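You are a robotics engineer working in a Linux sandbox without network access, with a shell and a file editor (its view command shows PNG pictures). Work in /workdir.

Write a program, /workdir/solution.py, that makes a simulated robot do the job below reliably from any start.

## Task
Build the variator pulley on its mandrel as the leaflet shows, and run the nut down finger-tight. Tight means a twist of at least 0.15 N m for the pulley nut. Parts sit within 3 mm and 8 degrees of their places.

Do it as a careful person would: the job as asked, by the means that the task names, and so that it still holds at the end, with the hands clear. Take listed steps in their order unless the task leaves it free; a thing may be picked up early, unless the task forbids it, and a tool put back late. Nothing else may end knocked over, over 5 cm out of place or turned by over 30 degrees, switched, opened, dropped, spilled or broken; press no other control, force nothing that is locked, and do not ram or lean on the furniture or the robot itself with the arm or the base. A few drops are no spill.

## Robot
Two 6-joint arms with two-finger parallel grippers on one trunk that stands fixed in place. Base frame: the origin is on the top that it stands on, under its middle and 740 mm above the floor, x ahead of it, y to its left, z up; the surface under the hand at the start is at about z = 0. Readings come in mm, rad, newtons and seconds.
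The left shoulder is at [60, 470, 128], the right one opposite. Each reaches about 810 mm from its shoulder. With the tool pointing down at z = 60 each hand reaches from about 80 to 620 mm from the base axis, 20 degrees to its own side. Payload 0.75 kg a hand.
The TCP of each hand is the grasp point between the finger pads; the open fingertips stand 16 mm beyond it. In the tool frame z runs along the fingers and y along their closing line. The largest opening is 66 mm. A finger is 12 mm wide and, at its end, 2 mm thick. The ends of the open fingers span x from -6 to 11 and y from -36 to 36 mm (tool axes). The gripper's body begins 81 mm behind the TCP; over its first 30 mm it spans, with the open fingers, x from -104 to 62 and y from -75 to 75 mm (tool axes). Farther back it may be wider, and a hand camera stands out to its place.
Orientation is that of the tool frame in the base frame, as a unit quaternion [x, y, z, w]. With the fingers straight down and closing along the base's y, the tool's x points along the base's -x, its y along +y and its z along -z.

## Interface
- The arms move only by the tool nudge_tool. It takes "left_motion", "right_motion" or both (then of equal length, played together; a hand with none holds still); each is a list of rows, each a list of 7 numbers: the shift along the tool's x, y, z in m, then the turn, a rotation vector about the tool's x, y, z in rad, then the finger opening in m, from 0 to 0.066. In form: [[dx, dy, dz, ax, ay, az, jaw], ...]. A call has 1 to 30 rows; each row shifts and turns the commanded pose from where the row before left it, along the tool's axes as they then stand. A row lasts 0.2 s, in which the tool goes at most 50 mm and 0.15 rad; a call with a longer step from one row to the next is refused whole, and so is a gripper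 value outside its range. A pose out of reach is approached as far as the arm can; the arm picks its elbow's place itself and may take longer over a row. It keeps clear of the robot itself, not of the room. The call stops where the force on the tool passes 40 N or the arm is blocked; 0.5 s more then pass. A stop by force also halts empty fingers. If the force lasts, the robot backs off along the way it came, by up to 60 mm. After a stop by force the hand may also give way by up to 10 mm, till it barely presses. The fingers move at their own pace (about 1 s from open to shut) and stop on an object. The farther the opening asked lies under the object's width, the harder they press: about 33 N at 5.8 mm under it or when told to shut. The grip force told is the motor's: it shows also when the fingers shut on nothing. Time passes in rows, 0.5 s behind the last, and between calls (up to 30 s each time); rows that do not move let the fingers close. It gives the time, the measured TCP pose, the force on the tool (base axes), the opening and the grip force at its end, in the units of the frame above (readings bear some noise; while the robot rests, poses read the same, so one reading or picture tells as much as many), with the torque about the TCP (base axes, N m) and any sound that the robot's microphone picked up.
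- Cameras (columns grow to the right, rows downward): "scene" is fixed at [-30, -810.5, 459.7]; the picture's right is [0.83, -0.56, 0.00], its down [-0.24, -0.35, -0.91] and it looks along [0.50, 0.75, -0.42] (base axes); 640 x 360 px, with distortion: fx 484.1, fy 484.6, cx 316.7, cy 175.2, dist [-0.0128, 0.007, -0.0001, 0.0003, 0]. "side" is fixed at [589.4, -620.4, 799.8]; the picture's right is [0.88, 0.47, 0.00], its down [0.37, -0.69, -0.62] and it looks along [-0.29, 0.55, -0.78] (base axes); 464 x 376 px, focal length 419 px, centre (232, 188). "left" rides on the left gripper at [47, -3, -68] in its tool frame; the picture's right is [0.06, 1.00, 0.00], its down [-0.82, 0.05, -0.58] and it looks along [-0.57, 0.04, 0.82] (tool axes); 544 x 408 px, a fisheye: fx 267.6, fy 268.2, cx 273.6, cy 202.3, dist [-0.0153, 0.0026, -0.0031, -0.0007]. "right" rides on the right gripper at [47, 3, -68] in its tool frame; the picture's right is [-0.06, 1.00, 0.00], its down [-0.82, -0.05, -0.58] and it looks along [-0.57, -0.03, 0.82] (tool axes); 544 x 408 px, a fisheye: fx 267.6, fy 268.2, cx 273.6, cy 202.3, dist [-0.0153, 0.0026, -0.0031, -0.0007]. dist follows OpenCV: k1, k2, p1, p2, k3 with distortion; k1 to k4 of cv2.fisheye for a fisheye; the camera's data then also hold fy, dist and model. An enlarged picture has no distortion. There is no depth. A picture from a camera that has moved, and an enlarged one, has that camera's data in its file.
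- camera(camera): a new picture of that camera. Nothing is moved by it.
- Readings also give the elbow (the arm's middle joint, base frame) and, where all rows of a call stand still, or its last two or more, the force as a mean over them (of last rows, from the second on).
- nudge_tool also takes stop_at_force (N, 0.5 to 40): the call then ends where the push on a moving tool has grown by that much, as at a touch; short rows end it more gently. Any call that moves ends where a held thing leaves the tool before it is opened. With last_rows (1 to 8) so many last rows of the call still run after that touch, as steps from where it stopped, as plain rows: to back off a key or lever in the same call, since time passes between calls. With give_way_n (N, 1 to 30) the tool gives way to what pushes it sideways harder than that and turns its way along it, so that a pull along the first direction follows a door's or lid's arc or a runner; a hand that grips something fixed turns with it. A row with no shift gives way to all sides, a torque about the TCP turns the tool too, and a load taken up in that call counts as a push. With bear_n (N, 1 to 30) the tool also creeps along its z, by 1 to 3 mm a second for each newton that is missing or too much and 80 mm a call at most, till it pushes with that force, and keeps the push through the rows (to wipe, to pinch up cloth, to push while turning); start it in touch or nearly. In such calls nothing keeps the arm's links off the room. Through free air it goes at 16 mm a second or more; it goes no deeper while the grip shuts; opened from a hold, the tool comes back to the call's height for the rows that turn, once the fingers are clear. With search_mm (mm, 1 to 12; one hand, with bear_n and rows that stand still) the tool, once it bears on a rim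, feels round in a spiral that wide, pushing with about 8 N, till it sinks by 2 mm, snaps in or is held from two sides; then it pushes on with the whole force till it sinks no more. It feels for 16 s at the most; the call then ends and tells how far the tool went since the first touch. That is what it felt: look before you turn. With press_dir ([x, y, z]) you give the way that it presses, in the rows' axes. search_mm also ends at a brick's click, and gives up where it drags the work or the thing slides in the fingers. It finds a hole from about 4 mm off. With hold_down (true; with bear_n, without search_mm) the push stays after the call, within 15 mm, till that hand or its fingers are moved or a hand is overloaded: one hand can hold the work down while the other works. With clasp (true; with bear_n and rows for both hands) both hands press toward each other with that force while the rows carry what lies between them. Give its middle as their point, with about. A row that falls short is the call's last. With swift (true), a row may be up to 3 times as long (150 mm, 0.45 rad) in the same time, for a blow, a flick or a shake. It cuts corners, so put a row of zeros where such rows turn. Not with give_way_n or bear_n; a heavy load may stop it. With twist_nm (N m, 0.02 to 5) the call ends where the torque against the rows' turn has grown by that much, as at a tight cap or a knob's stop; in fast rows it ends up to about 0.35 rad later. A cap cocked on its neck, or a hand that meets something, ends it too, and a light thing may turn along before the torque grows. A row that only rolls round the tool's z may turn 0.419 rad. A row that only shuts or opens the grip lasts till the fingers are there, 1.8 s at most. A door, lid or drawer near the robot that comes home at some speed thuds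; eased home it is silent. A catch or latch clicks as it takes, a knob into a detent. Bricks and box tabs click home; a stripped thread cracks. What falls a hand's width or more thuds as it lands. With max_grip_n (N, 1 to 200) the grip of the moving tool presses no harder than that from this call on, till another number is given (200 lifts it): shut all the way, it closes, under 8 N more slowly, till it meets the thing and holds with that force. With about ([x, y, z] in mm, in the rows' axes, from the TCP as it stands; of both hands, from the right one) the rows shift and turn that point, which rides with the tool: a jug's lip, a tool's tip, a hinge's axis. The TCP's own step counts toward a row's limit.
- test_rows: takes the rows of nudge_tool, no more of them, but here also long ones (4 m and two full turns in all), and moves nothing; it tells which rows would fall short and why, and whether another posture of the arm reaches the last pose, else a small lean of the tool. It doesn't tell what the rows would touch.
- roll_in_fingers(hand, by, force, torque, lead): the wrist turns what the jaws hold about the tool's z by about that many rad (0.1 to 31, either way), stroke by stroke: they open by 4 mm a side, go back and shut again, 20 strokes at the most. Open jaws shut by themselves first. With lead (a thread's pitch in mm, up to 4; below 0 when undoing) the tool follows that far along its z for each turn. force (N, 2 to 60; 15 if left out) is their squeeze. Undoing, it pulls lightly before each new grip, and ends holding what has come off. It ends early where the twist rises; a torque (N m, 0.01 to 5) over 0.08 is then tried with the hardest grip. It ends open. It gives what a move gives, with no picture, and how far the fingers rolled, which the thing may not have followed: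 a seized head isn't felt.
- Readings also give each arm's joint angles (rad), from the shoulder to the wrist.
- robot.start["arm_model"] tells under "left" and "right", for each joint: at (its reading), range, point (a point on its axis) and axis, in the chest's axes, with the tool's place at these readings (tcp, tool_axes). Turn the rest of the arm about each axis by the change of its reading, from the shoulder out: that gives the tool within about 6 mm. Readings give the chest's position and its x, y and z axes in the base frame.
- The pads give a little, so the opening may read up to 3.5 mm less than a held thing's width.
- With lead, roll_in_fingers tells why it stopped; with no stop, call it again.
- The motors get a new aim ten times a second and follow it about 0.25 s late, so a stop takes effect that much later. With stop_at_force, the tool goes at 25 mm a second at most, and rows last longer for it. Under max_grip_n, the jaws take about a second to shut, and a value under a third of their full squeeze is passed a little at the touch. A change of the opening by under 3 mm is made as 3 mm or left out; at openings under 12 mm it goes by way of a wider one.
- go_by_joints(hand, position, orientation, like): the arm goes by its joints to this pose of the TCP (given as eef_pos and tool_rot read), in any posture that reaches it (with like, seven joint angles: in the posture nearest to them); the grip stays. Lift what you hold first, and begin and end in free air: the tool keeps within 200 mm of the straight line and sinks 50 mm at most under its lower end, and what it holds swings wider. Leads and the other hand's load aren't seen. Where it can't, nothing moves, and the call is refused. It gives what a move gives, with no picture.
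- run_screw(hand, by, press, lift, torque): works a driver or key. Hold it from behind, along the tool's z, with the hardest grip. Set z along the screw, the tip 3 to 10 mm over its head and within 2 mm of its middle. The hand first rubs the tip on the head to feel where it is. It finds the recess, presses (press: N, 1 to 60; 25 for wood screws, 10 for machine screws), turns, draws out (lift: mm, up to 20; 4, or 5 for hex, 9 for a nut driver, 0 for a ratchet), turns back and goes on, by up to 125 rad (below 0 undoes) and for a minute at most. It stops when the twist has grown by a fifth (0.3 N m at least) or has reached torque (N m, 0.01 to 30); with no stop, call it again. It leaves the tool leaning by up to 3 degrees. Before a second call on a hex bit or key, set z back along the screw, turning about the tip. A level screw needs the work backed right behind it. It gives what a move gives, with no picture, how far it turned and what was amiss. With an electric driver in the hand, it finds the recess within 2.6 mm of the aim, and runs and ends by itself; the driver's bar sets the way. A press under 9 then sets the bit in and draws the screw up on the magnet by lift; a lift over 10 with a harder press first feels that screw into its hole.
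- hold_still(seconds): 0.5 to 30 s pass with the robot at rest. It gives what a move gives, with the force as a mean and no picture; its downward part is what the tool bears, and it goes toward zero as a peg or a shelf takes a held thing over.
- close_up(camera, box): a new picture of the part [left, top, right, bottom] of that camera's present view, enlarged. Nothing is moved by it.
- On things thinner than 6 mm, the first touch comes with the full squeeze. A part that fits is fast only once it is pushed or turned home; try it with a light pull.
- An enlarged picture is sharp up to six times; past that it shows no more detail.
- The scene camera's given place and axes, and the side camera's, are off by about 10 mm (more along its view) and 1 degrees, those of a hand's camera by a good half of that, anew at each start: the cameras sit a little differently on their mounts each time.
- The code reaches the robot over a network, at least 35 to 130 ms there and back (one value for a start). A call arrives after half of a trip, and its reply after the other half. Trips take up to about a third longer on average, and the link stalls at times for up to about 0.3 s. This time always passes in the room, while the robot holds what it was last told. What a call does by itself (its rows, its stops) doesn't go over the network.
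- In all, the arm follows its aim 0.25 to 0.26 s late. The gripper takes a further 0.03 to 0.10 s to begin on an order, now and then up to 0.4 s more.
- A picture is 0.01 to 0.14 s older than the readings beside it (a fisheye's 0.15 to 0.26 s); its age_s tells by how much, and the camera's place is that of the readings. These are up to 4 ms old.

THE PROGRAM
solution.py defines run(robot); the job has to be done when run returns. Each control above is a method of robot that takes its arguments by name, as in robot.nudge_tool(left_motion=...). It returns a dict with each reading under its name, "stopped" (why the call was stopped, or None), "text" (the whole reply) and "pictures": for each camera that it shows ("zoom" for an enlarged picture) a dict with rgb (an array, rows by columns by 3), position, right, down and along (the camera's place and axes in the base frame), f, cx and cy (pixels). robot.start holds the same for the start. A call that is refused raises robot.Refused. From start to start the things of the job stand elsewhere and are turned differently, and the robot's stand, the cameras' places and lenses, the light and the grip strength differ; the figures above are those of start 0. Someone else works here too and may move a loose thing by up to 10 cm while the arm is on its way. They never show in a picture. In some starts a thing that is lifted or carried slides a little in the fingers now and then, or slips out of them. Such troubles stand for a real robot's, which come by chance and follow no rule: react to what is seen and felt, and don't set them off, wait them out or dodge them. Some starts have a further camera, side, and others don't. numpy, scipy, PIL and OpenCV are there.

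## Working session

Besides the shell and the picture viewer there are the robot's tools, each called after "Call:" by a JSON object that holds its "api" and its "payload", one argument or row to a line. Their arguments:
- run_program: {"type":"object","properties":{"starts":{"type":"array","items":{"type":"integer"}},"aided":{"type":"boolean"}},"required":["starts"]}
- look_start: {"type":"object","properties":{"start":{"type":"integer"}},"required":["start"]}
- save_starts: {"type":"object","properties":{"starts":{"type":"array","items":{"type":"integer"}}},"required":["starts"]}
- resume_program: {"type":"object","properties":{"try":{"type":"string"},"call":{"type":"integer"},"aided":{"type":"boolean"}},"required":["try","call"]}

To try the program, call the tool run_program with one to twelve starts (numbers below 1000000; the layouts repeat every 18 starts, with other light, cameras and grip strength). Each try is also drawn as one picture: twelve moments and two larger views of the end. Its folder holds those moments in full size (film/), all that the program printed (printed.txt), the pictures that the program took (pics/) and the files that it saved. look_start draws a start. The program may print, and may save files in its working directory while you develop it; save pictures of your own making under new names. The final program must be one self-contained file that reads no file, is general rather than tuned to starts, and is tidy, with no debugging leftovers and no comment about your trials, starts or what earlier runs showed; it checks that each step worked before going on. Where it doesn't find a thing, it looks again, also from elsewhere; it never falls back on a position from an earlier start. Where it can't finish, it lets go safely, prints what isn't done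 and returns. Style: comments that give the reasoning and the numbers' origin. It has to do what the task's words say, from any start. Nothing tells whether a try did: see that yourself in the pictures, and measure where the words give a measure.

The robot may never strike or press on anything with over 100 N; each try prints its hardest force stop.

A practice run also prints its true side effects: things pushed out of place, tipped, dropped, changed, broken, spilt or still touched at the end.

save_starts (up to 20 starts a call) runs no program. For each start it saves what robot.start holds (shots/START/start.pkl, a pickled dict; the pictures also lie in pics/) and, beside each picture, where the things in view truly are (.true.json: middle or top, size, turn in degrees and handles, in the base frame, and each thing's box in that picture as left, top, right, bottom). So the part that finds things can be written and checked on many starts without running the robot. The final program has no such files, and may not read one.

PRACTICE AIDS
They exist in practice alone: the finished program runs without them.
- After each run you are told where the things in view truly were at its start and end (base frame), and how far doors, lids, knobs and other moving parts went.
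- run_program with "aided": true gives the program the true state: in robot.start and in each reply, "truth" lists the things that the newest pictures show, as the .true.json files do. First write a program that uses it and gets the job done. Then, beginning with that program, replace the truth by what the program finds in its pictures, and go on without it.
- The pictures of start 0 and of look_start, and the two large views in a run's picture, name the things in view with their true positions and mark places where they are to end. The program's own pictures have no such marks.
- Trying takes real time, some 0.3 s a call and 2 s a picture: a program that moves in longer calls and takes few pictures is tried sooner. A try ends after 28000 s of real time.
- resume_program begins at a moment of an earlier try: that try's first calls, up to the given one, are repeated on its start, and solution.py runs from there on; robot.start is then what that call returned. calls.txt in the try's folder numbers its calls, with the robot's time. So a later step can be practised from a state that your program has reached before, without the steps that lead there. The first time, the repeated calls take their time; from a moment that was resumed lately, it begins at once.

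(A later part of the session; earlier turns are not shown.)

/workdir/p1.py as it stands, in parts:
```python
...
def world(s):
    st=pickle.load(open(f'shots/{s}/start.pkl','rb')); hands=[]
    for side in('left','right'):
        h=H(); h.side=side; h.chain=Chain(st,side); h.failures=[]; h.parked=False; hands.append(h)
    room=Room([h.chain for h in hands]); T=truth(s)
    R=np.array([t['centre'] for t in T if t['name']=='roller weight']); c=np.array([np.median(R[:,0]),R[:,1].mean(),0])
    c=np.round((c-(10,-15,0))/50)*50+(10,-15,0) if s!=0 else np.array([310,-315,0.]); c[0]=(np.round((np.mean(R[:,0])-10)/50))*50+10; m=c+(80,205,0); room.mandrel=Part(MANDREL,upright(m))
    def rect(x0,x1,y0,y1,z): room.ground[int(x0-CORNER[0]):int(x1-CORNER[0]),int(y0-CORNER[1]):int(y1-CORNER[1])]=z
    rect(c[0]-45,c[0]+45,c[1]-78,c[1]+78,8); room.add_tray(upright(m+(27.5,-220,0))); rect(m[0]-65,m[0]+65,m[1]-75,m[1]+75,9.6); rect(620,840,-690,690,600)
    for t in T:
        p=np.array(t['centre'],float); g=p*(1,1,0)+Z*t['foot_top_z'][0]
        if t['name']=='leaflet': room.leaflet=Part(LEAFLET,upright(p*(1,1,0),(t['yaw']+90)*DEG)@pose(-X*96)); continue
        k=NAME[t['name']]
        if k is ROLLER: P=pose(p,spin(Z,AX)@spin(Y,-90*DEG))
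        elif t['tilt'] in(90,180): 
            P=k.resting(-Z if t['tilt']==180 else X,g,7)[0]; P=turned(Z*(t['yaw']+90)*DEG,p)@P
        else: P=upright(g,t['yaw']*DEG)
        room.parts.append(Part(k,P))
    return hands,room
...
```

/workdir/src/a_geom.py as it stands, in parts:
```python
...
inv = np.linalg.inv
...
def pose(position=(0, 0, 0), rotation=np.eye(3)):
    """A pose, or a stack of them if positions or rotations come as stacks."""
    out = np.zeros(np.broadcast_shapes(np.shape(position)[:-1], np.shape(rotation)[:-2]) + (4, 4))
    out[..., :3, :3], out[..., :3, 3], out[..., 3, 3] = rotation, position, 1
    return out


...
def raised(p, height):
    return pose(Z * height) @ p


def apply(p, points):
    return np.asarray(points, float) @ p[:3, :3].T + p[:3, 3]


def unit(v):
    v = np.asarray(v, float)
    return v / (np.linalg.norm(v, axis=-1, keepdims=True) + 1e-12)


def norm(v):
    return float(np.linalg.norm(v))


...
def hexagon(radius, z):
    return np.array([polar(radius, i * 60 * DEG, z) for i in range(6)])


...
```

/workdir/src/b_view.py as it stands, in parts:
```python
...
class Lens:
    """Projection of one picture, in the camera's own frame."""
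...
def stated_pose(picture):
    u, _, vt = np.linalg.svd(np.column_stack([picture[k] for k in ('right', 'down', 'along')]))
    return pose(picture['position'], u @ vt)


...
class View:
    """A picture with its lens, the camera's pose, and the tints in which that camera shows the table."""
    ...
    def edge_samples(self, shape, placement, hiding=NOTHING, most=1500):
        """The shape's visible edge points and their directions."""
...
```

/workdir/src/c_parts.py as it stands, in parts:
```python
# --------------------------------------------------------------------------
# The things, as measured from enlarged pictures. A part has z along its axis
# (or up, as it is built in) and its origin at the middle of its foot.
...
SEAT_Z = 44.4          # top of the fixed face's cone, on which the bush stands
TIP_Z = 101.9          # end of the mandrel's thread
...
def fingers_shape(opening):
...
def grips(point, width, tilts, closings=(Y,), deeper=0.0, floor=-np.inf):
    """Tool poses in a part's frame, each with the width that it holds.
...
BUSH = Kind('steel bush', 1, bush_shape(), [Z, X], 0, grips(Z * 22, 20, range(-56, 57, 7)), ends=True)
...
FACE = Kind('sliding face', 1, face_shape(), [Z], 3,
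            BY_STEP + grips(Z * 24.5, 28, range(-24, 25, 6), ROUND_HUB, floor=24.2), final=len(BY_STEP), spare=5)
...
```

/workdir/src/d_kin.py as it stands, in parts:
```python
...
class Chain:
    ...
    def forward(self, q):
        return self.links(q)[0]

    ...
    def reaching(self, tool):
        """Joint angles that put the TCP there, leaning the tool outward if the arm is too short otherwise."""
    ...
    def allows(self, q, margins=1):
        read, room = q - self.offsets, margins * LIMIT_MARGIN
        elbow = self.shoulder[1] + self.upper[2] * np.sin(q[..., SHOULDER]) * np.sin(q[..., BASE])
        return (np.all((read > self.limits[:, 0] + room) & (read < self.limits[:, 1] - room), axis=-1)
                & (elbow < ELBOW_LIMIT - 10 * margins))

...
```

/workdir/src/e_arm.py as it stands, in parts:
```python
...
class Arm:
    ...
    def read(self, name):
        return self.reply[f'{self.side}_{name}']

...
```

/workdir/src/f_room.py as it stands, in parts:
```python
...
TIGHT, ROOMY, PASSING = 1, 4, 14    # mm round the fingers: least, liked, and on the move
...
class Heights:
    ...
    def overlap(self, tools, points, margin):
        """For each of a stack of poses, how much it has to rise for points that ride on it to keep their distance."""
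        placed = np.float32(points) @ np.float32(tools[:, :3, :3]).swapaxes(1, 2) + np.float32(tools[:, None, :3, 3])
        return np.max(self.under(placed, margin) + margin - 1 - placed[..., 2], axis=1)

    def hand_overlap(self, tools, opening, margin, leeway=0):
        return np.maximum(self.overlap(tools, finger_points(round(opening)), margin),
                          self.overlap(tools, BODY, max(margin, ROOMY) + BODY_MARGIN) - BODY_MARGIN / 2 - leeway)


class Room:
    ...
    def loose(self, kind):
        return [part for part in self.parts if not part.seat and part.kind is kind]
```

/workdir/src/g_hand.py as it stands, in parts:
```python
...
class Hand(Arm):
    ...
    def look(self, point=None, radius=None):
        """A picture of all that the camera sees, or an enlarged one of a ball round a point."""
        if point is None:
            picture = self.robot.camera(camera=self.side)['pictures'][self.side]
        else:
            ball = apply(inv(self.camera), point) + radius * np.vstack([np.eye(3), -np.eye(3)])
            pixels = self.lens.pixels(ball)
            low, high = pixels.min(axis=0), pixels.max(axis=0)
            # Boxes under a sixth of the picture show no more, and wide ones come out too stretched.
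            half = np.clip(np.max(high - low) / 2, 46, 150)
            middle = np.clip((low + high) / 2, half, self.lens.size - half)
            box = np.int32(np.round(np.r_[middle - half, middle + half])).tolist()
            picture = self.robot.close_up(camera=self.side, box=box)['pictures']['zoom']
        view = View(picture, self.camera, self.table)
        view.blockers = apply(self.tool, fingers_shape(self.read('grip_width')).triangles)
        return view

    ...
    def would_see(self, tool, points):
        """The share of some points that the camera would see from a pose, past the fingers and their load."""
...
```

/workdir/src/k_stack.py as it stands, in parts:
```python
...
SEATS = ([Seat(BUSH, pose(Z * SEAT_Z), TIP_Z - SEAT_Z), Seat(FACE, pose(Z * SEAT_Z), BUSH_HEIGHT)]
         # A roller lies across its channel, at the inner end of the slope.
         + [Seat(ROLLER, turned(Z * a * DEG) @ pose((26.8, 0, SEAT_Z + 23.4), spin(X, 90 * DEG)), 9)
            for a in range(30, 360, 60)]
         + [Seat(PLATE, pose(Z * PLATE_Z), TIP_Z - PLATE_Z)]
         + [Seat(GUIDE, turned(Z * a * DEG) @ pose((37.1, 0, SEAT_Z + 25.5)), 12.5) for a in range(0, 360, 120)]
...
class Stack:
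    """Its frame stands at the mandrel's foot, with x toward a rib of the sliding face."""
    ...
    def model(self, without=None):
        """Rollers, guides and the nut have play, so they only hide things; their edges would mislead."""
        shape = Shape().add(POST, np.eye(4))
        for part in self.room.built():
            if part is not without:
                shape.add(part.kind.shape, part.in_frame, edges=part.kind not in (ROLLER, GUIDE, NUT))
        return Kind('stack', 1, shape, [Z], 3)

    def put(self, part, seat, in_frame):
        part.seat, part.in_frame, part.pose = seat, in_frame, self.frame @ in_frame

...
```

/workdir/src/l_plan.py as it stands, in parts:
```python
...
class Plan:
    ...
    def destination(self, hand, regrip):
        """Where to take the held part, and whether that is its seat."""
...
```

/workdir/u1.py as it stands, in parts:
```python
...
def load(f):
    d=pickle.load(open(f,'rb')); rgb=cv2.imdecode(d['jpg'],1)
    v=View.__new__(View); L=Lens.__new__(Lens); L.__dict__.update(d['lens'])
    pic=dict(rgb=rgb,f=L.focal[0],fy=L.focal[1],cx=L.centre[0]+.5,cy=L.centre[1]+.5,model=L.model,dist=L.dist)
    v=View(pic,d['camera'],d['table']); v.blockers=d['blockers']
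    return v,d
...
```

View /workdir/v/a.png

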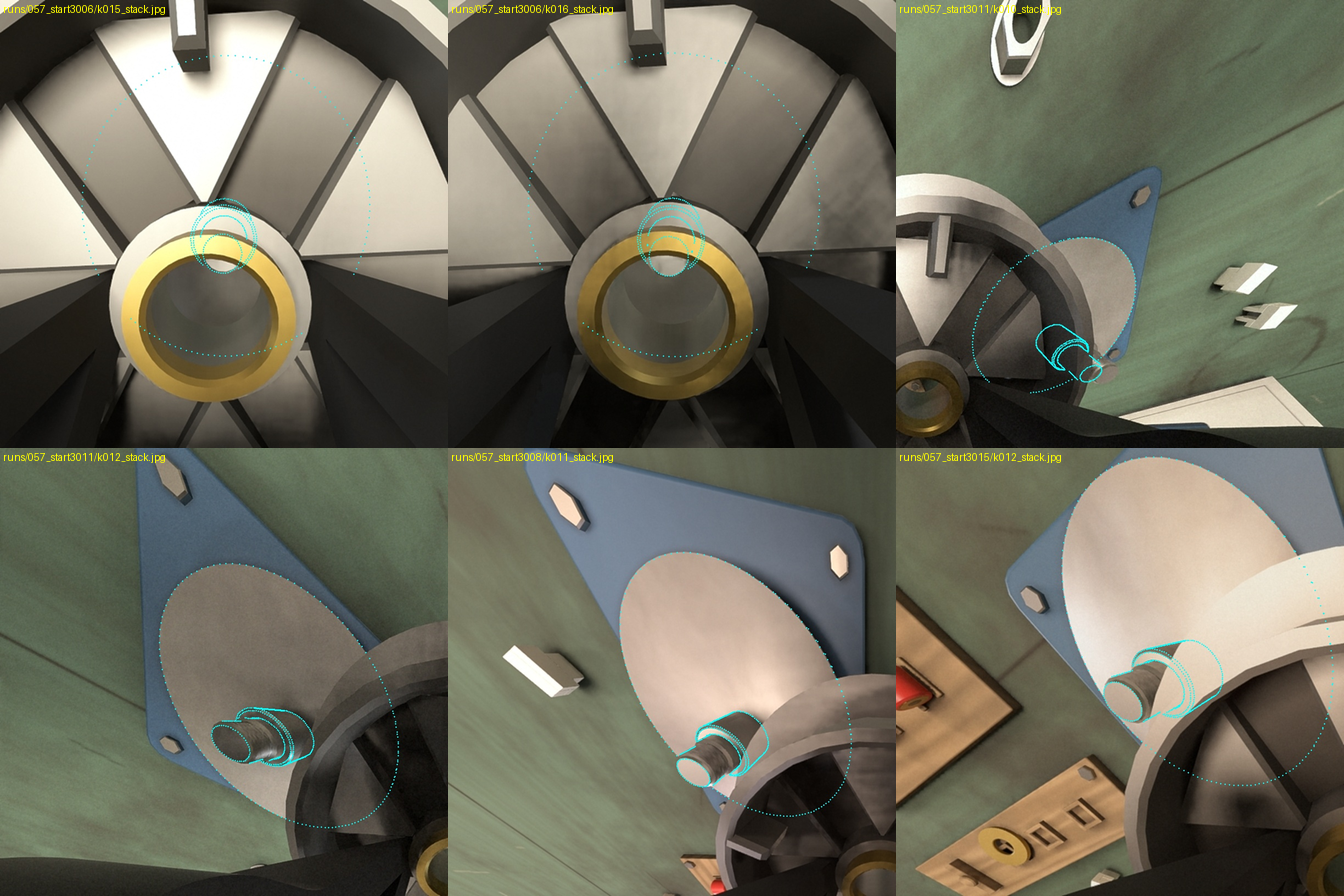

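```bash
cd /workdir && cat > f2.py <<'E'
from p1 import *
def say(*a): pass
def mk(s,h,room):
    st=pickle.load(open(f'shots/{s}/start.pkl','rb'))
    H2=Hand.__new__(Hand); H2.side=h.side; H2.chain=h.chain
    tool=pose(st[f'{h.side}_eef_pos'],Rotation.from_quat(st[f'{h.side}_tool_rot']).as_matrix())
    H2.mount=inv(tool)@stated_pose(st['pictures'][h.side]); H2.lens=Lens(st['pictures'][h.side]); H2.room=room; H2.failures=[]; H2.parked=False
    H2.pic=st['pictures'][h.side]
    return H2
def choose(hand,stack,room,hover,height,worth,asides,levels,backs=(0,-12,12,-24,24)):
    tip=apply(stack.frame,np.vstack([hexagon(9,z) for z in levels]))
    back,aside=unit(np.cross(Z,hover[:3,1])),unit(hover[:3,1]*(1,1,0))
    shifts=[back*b+aside*a for b in backs for a in asides]
    tools=pose(np.array(shifts))@hover
    free=hand.chain.allows(np.array([hand.chain.reaching(t) for t in tools]),2)
    heights=room.heights(hand.load)
    free&=heights.hand_overlap(tools,hand.read('grip_width'),2*ROOMY)<=0
    free&=heights.overlap(tools,apply(hand.hold,hand.load.kind.corners),2*ROOMY)<=0
    see=[hand.would_see(hand.chain.forward(hand.chain.reaching(t)),tip) for t in tools]
    cost=[norm(s)-worth*v+2*worth*(not ok) for s,v,ok in zip(shifts,see,free)]
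    i=np.argmin(cost); t=hand.chain.forward(hand.chain.reaching(tools[i]))
    v=View(hand.pic,t@hand.mount,np.zeros(3)); v.blockers=apply(t,fingers_shape(hand.read('grip_width')).triangles)
    p,_=v.edge_samples(stack.model().shape,stack.frame,apply(t@hand.hold,hand.load.kind.shape.triangles))
    return '%3d %.2f %3d%s'%(norm(shifts[i]),see[i],len(p),'' if free[i] else '!')
A0=(0,-40,40,-70,70,-100,100);A1=A0+(-130,130)
for s in range(18):
    hands,room=world(s); stack=Stack(room); hands=[mk(s,h,room) for h in hands]
    stack.put(room.loose(BUSH)[0],SEATS[0],SEATS[0].pose)
    part=room.loose(FACE)[0]; seat=SEATS[1]
    plan=Plan(hands,room,part,stack.frame@seat.pose,seat.entry); D=plan.direct
    for k in np.argsort(D.ravel())[[0,1,5]]:
        hi,g=np.unravel_index(k,D.shape); hand=hands[hi]
        hand.load,hand.hold,hand.grip=part,inv(FACE.grips[g]),g; hand.reply={f'{hand.side}_grip_width':33.8}
        goal,fin=plan.destination(hand,False)
        if not fin: continue
        hover=raised(goal@inv(hand.hold),TIP_Z+16-SEAT_Z)
        print(s,hand.side[0],g,'|',choose(hand,stack,room,hover,77.4,150,A0,[TIP_Z]),'|',choose(hand,stack,room,hover,77.4,400,A0,[TIP_Z,77.4]),'|',choose(hand,stack,room,hover,77.4,400,A1,[TIP_Z,77.4]),flush=True)
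E
OMP_NUM_THREADS=1 python f2.py
```

```text
0 r 14 |  73 0.83 219 |  99 1.00 422 |  99 1.00 422
0 r 5 |  73 0.83 252 |  99 1.00 477 |  99 1.00 477
0 r 4 |  73 0.83 256 |  99 1.00 456 |  99 1.00 456
1 r 13 |  73 0.83 261 |  99 1.00 461 |  99 1.00 461
1 r 4 |  73 1.00 451 |  73 1.00 451 |  73 1.00 451
1 r 11 |  73 0.83 247 |  99 1.00 478 |  99 1.00 478
2 l 3 |  73 1.00 320 |  99 1.00 487 |  99 1.00 487
2 l 12 |  73 1.00 485 |  73 1.00 485 |  73 1.00 485
2 l 13 |  71 1.00 337 |  73 1.00 496 |  73 1.00 496
3 r 10 |  73 1.00 346 |  99 1.00 452 |  99 1.00 452
3 r 11 |  73 1.00 408 |  73 1.00 408 |  73 1.00 408
3 r 0 |  73 1.00 467 |  73 1.00 467 |  73 1.00 467
4 r 5 |  73 0.83 235 |  99 1.00 425 |  99 1.00 425
4 r 14 |  73 0.83 234 |  99 1.00 426 |  99 1.00 426
4 r 13 |  73 0.83 261 |  99 1.00 454 |  99 1.00 454
5 l 5 |  73 0.83 306 |  99 1.00 447 |  99 1.00 447
5 l 14 |  73 1.00 346 |  99 1.00 523 |  99 1.00 523
5 l 12 |  73 0.83 248 |  99 1.00 471 |  99 1.00 471
6 l 14 |  73 0.83 230 |  99 1.00 421 |  99 1.00 421
6 l 5 |  73 0.83 227 |  99 1.00 419 |  99 1.00 419
6 l 4 |  73 0.83 257 |  99 1.00 450 |  99 1.00 450
7 l 14 |  73 0.83 229 |  99 1.00 423 |  99 1.00 423
7 l 5 |  73 0.83 227 |  99 1.00 421 |  99 1.00 421
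7 l 4 |  73 0.83 257 |  99 1.00 453 |  99 1.00 453
8 r 14 |  99 1.00 385 | 100 1.00 466 | 100 1.00 466
8 r 5 |  99 1.00 387 | 100 1.00 468 | 100 1.00 468
8 r 4 |  73 0.83 242 |  99 1.00 422 |  99 1.00 422
9 l 3 |  73 1.00 308 |  99 1.00 465 |  99 1.00 465
9 l 12 |  73 1.00 484 |  73 1.00 484 |  73 1.00 484
9 l 13 |  71 1.00 326 |  73 1.00 490 |  73 1.00 490
10 l 14 |  99 1.00 394 | 100 1.00 473 | 100 1.00 473
10 l 5 |  99 1.00 285 | 100 1.00 405 | 100 1.00 405
10 l 4 |  73 0.83 239 |  99 1.00 438 |  99 1.00 438
11 r 13 |  73 0.83 268 |  99 1.00 414 |  99 1.00 414
11 r 4 |  73 1.00 421 |  73 1.00 421 |  73 1.00 421
11 r 11 |  73 0.83 250 |  99 1.00 447 |  99 1.00 447
12 l 14 |  99 1.00 296 | 100 1.00 418 | 100 1.00 418
12 l 5 |  99 1.00 297 | 100 1.00 455 | 100 1.00 455
12 l 4 |  73 0.83 238 |  99 1.00 430 |  99 1.00 430
13 r 14 |  73 0.83 227 |  99 1.00 424 |  99 1.00 424
13 r 5 |  73 0.83 228 |  99 1.00 423 |  99 1.00 423
13 r 4 |  73 0.83 256 |  99 1.00 452 |  99 1.00 452
14 r 13 |  73 0.83 276 |  99 1.00 452 |  99 1.00 452
14 r 4 |  73 1.00 444 |  73 1.00 444 |  73 1.00 444
14 r 11 |  73 0.83 257 |  99 1.00 470 |  99 1.00 470
15 l 5 |  73 0.83 225 |  99 1.00 419 |  99 1.00 419
15 l 14 |  73 0.83 226 |  99 1.00 420 |  99 1.00 420
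15 l 13 |  73 0.83 255 |  99 1.00 450 |  99 1.00 450
16 l 5 |  73 0.83 291 |  99 1.00 422 |  99 1.00 422
16 l 14 |  73 1.00 342 |  99 1.00 514 |  99 1.00 514
16 l 12 |  73 0.83 226 |  99 1.00 467 |  99 1.00 467
17 r 14 |  99 1.00 367 | 100 1.00 462 | 100 1.00 462
17 r 5 |  99 1.00 367 | 100 1.00 456 | 100 1.00 456
17 r 4 |  73 0.83 224 | 100 1.00 487 | 100 1.00 487
```

```bash
cd /workdir && cat runs/05[0-7]*/out.txt | awk '$1=="stack" && $2>=0.5 {print $3}' | sort -n | awk '{a[NR]=$1} END{print NR; for(i=1;i<=40;i++) printf "%s ", a[i]; print ""; print a[int(NR/100)], a[int(NR/20)], a[int(NR/2)]}'; grep -B2 -A2 -H "^  stack 0\.[5-9][0-9]* [0-5]\?[0-9] " runs/05[0-7]*/out.txt | cut -c1-170 | head -70
```

```text
2455
12 33 34 41 44 46 47 48 49 50 52 52 53 53 53 54 54 54 54 55 55 55 55 55 56 56 57 57 57 57 57 57 57 57 57 57 58 58 58 58 
55 65 100
runs/050_start79/out.txt-    [k076]
runs/050_start79/out.txt-deliver right True [238.223  52.912  69.638] lean 12
runs/050_start79/out.txt:  stack 0.66 57 [1.537 0.348 0.344] [-0.139 -0.143 -0.208]
runs/050_start79/out.txt-    [k077]
runs/050_start79/out.txt-   firm 0.73 95  moved 0.74 96
--
runs/051_start127/out.txt-   sink -4.0 [ 1.027 -0.641 -1.938] [3.2, 2.1, 9.0]
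runs/051_start127/out.txt-   sink -5.5 [ 1.282 -0.851 -2.517] [5.1, 4.2, 12.2]
runs/051_start127/out.txt:  stack 0.62 57 [ 0.196 -1.3    0.911] [-0.35  -0.248  1.762]
runs/051_start127/out.txt-    [k064]
runs/051_start127/out.txt-    [k065]
--
runs/051_start134/out.txt-   sink -0.1 [-0.311 -0.39  -0.416] [2.2, 1.9, 3.8]
runs/051_start134/out.txt-   sink -3.0 [-0.109 -0.106 -1.267] [1.4, 0.1, 7.7]
runs/051_start134/out.txt:  stack 0.64 59 [-0.009 -0.294  0.14 ] [-0.24   0.29   0.223]
runs/051_start134/out.txt-    [k066]
runs/051_start134/out.txt-    [k067]
--
runs/051_start134/out.txt-    [k105]
runs/051_start134/out.txt-deliver right True [257.206 -97.642  69.115] lean 10
runs/051_start134/out.txt:  stack 0.62 57 [-0.626 -0.086  0.089] [-0.089  0.064 -0.551]
runs/051_start134/out.txt-    [k106]
runs/051_start134/out.txt-   firm 0.55 42  moved 0.56 42
--
runs/051_start134/out.txt-   sink -0.3 [-0.061  0.929  1.463] [1.7, 0.2, 8.4]
runs/051_start134/out.txt-   sink -3.0 [0.036 0.722 1.267] [-1.3, -1.3, 9.0]
runs/051_start134/out.txt:  stack 0.59 47 [ 0.079 -0.161 -0.361] [0.711 1.069 0.078]
runs/051_start134/out.txt-    [k140]
runs/051_start134/out.txt-    [k141]
--
runs/052_start128/out.txt-    [k057]
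runs/052_start128/out.txt-deliver right True [388.976   0.678  69.87 ] lean 20
runs/052_start128/out.txt:  stack 0.63 46 [ 0.715 -0.453 -0.373] [-0.049 -0.384  0.344]
runs/052_start128/out.txt-    [k058]
runs/052_start128/out.txt-   firm 0.69 57  moved 0.70 58
--
runs/052_start128/out.txt-    [k063]
runs/052_start128/out.txt-deliver left True [420.609  58.289  69.403] lean 10
runs/052_start128/out.txt:  stack 0.63 59 [-0.334 -0.471  0.718] [ 0.364 -0.584 -1.438]
runs/052_start128/out.txt-    [k064]
runs/052_start128/out.txt-   firm 0.78 107  moved 0.78 108
--
runs/052_start134/out.txt-   sink -1.8 [ 1.159  0.728 -0.459] [-1.1, 0.8, 5.9]
runs/052_start134/out.txt-   sink -3.3 [ 1.356  1.184 -0.571] [-0.1, -0.9, 7.9]
runs/052_start134/out.txt:  stack 0.58 53 [-0.095 -0.475  0.623] [ 0.463  0.229 -2.234]
runs/052_start134/out.txt-    [k081]
runs/052_start134/out.txt-    [k082]
--
runs/052_start134/out.txt-   sink 1.6 [1.342 0.741 2.142] [0.1, 2.0, 3.5]
runs/052_start134/out.txt-   sink -3.0 [ 1.263  0.052 -0.479] [2.1, 3.3, 11.6]
runs/052_start134/out.txt:  stack 0.59 48 [ 0.018 -0.007  0.14 ] [0.253 0.114 1.039]
runs/052_start134/out.txt-    [k093]
runs/052_start134/out.txt-    [k094]
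--
runs/052_start138/out.txt-    [k063]
runs/052_start138/out.txt-deliver right True [290.52    4.897  70.192] lean 10
runs/052_start138/out.txt:  stack 0.61 50 [-0.156 -0.17  -0.272] [ 0.06  -0.279  0.568]
runs/052_start138/out.txt-    [k064]
runs/052_start138/out.txt-   firm 0.79 111  moved 0.79 111
--
runs/052_start138/out.txt-   sink -3.0 [ 1.052  0.2   -1.075] [0.3, 1.8, 6.9]
runs/052_start138/out.txt-   sink -4.5 [ 1.178  0.381 -1.501] [0.6, 1.7, 7.6]
runs/052_start138/out.txt:  stack 0.62 54 [ 0.168 -0.238  0.282] [-0.288 -0.673  1.095]
runs/052_start138/out.txt-    [k066]
runs/052_start138/out.txt-    [k067]
--
runs/052_start138/out.txt-    [k083]
runs/052_start138/out.txt-deliver left True [260.746  64.195  69.65 ] lean 0
runs/052_start138/out.txt:  stack 0.65 58 [-0.402 -0.765  0.933] [-0.304  0.595 -1.332]
runs/052_start138/out.txt-    [k084]
```

```bash
cd /workdir && for s in 3007 3008 3019; do echo == $s; grep -B9 -A3 "SETBACK the fingers\|SETBACK the left" runs/057_start$s/out.txt | grep -v "firm\|colour\|\[k" | cut -c1-150 | head -40; done; grep -h "HALF" runs/057*/out.txt; grep -h -A1 "choose ramp" runs/057*/out.txt | head -0; for d in runs/057*; do awk '/choose ramp plate/{p=1} /deliver/{p=0} p' $d/out.txt | grep " grip" | cut -c1-50; done
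```

```text
== 3007
   creep 4.3 2.09 [-5.8, -14.6, -0.3]
   creep -3.4 2.17 [4.1, 12.0, 3.5]
   creep 14.0 1.39 [3.2, 5.4, -4.8]
   creep 8.9 3.93 [-0.1, 2.0, 3.3]
   creep 3.7 1.61 [0.2, 1.4, 3.6]
   creep -0.6 1.68 [-2.1, -4.1, 2.7]
   sink 0.0 [0.104 0.555 1.216] [0.3, 1.5, 2.9]
   sink -1.5 [-0.393  0.199 -1.243] [0.4, 0.5, 3.5]
  grip 0.0 20.2 [ 5.46  -1.794 -1.961]
SETBACK the fingers missed it
choose ramp plate 1.9 right 68 skew [0. 0. 0.] [254.509 117.984   6.564] 562.4
  hover 0.11 -219 [-7.324  7.077  2.753  1.25  -4.967 -4.344]
== 3008
   creep 80.8 4.23 [3.7, -8.2, -0.1]
   creep 40.1 0.71 [0.0, -1.5, 3.3]
   creep 19.7 0.42 [-0.3, -0.3, 4.6]
   creep 9.0 0.76 [1.1, -1.0, 4.1]
   creep 3.5 0.35 [1.4, -0.8, 3.9]
   sink 2.5 [-0.502 -0.729  2.162] [1.3, -1.0, 3.4]
   sink 0.0 [-0.55  -0.311  0.161] [0.0, -0.2, 4.5]
  grip 33.8 21.8 [-0.263 -0.113 -0.308]
SETBACK the left hand was stopped: stopped in row 4 (left hand): the held thing left the tool; the commanded pose is now the measured one
search sliding face [196.281 171.336  59.567]
examine [194. 172.   0.] 114 [('sliding face', 0.79, 388), ('sliding face', 0.79, 387)]
choose sliding face 0.4 left 12 skew [0. 0. 0.] [193.401 171.948  18.483] 284.0
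--
   creep 17.3 4.56 [10.1, -12.6, 1.2]
   creep 19.0 3.65 [2.9, -4.6, -1.1]
   creep 19.1 4.29 [13.1, -16.4, 3.2]
   creep 18.3 4.19 [0.0, 0.4, 2.7]
   creep 13.6 3.80 [-8.6, 10.7, -2.7]
   creep 13.4 4.12 [3.6, -2.9, -5.2]
   creep 16.8 4.21 [11.4, -15.3, 1.3]
   sink 17.6 [ 1.569 -1.777 26.408] [-8.8, 12.5, -3.8]
   sink 12.6 [ 2.581 -3.785 24.811] [12.6, -17.2, 3.4]
SETBACK the fingers met something
  stack 0.7 78 [ 0.163 -0.049  0.044] [ 0.119  0.261 -0.006]
== 3019
   creep 6.4 0.24 [1.1, -1.6, 4.7]
   creep 2.2 0.47 [1.6, -0.8, 3.9]
   sink 1.2 [-0.343 -0.468  1.366] [0.1, -3.0, 3.9]
   sink -0.3 [ 0.231 -0.975  0.732] [-0.7, -0.2, 8.8]
  grip 23.0 32.6 [ 0.678 -0.812  0.69 ]
  hold 0.77 239 [-0.471 -0.022  0.167 -0.208  0.    -0.79 ] 23.0
deliver left True [286.084 -59.186  77.322] lean 18
SETBACK the left hand was stopped: stopped in row 7 (left hand): the held thing left the tool; the commanded pose is now the measured one
search ramp plate [314.996 105.275 131.84 ]
examine [324. 160.   0.] 86 [('ramp plate', 0.78, 288), ('ramp plate', 0.54, 105)]
choose ramp plate 1.6 left 13 skew [0. 0. 0.] [325.246 160.277   5.257] 556.3
  grip 23.0 33.3 [0.029 0.084 0.228]
  grip 22.8 33.3 [-0.43  -0.939 -0.02 ]
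  grip 0.0 20.2 [ 5.46  -1.794 -1.961]
  grip 22.9 25.7 [0.11  0.671 0.091]
  grip 22.3 26.0 [-1.189  1.521  0.451]
  grip 23.5 21.7 [-0.12  -1.216  0.178]
  grip 23.1 32.2 [ 1.739 -0.472  0.563]
  grip 23.1 33.0 [-0.525 -1.156  0.837]
  grip 22.4 24.5 [ 1.175 -0.107 -0.644]
  grip 23.1 25.5 [ 0.578 -0.392 -0.579]
  grip 23.1 24.9 [-0.219  0.458  0.955]
  grip 23.0 33.3 [-0.064 -0.331 -0.024]
  grip 23.0 32.6 [ 0.678 -0.812  0.69 ]
  grip 22.8 33.1 [ 0.476 -0.279  0.861]
  grip 23.0 25.2 [ 0.297 -0.263 -0.246]
  grip 22.4 25.0 [0.521 0.862 0.994]
  grip 22.5 20.8 [ 1.041  0.05  -0.967]
  grip 23.1 33.2 [ 0.678 -0.967  1.666]
```

```bash
cd /workdir && grep -B36 -A12 "SETBACK the fingers met" runs/057_start3008/out.txt | grep -v "firm\|colour\|\[k" | cut -c1-150; cat > f3.py <<'E'
import pickle,sys,numpy as np
np.set_printoptions(precision=1,suppress=True,linewidth=220)
L=pickle.load(open(sys.argv[1]+'/arm.pkl','rb'))
print(len(L))
# find window with many single-step learn moves
a,b=int(sys.argv[2]),int(sys.argv[3])
for i,(side,before,aimb,aims,path,after,done,learn,rest,F,load,edge,trim) in list(enumerate(L))[a:b]:
    k=[1,2,4]
    print(i,side[0],len(path),'L' if learn else '-',rest,'want',(path[-1]-before)[k]*1000,'daim',(aims[-1]-aimb)[k]*1000,'got',(after-before)[k]*1000,'err',(after-path[-1])[k]*1000,'aim-q',(aims[-1]-after)[k]*1000,'trim',trim[k]*1000,'q',np.round(after[[1,2]],2).tolist(),F)
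E
python - <<'E'
import pickle,numpy as np
L=pickle.load(open('/workdir/runs/057_start3008/arm.pkl','rb'))
print([i for i,l in enumerate(L) if l[9]==[10.1,-12.6,1.2]])
E
```

```text
   sink -7.5 [ 2.689 -3.72   4.287] [12.2, -14.1, 2.5]
   sink -9.0 [ 2.452 -3.484  2.841] [12.2, -15.0, 1.9]
   sink -10.5 [ 2.46  -3.494  0.827] [11.6, -14.7, 2.0]
  grip 18.2 21.9 [-0.547 -5.184  0.486]
  turn 240 -121  [1.308 1.032 1.403] 18.2 [10.4, -13.2, -0.4] [0.46, 0.23, 0.08]
  stack 0.69 79 [-0.164  0.137 -0.023] [0.133 0.319 0.091]
  NUT 0.8 159 2.8 [ 0.265 -0.666  2.647] [-0.216 -0.696 -0.598]
   creep 34.6 4.91 [11.8, -15.8, 4.1]
   creep 28.3 4.70 [13.7, -17.3, 3.0]
   creep 22.0 4.98 [-5.4, 7.3, -0.1]
   creep 24.5 4.60 [12.1, -14.7, 3.6]
   creep 20.0 4.15 [-3.5, 5.7, -0.1]
   creep 19.3 3.97 [11.5, -14.5, 2.0]
   creep 19.6 3.99 [5.8, -7.4, -1.1]
   creep 18.7 3.69 [-2.2, 3.4, 1.8]
   creep 20.0 3.79 [0.4, -0.4, 3.4]
   creep 16.9 4.08 [-0.7, 0.3, 2.1]
   creep 15.7 4.44 [1.7, -3.2, 4.2]
   creep 14.7 4.60 [1.2, -2.0, 3.0]
   creep 12.1 4.18 [-7.2, 9.4, -1.9]
   creep 11.9 3.41 [-4.2, 5.6, -0.3]
   creep 10.9 3.57 [-6.8, 10.1, -2.1]
   creep 12.2 3.34 [-0.3, 1.8, -5.5]
   creep 14.9 2.28 [-8.8, 10.6, -3.3]
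   creep 17.3 4.56 [10.1, -12.6, 1.2]
   creep 19.0 3.65 [2.9, -4.6, -1.1]
   creep 19.1 4.29 [13.1, -16.4, 3.2]
   creep 18.3 4.19 [0.0, 0.4, 2.7]
   creep 13.6 3.80 [-8.6, 10.7, -2.7]
   creep 13.4 4.12 [3.6, -2.9, -5.2]
   creep 16.8 4.21 [11.4, -15.3, 1.3]
   sink 17.6 [ 1.569 -1.777 26.408] [-8.8, 12.5, -3.8]
   sink 12.6 [ 2.581 -3.785 24.811] [12.6, -17.2, 3.4]
SETBACK the fingers met something
  stack 0.7 78 [ 0.163 -0.049  0.044] [ 0.119  0.261 -0.006]
  NUT 0.78 152 2.65 [ 0.202 -0.667  2.513] [ 0.106 -0.571  0.373]
   creep 22.4 0.78 [5.2, -7.2, 3.8]
   creep 6.6 0.27 [7.1, -9.1, 3.6]
   creep 3.0 0.19 [5.1, -7.3, 2.4]
   sink 2.0 [ 0.076 -0.036  3.144] [5.1, -6.8, 3.8]
   sink 0.0 [ 0.24  -0.224  2.957] [2.6, -1.0, 3.3]
   sink -1.5 [ 0.378 -0.356  0.703] [5.4, -6.8, 3.4]
  grip 18.2 22.0 [-0.508 -0.548  0.448]
[530]
```

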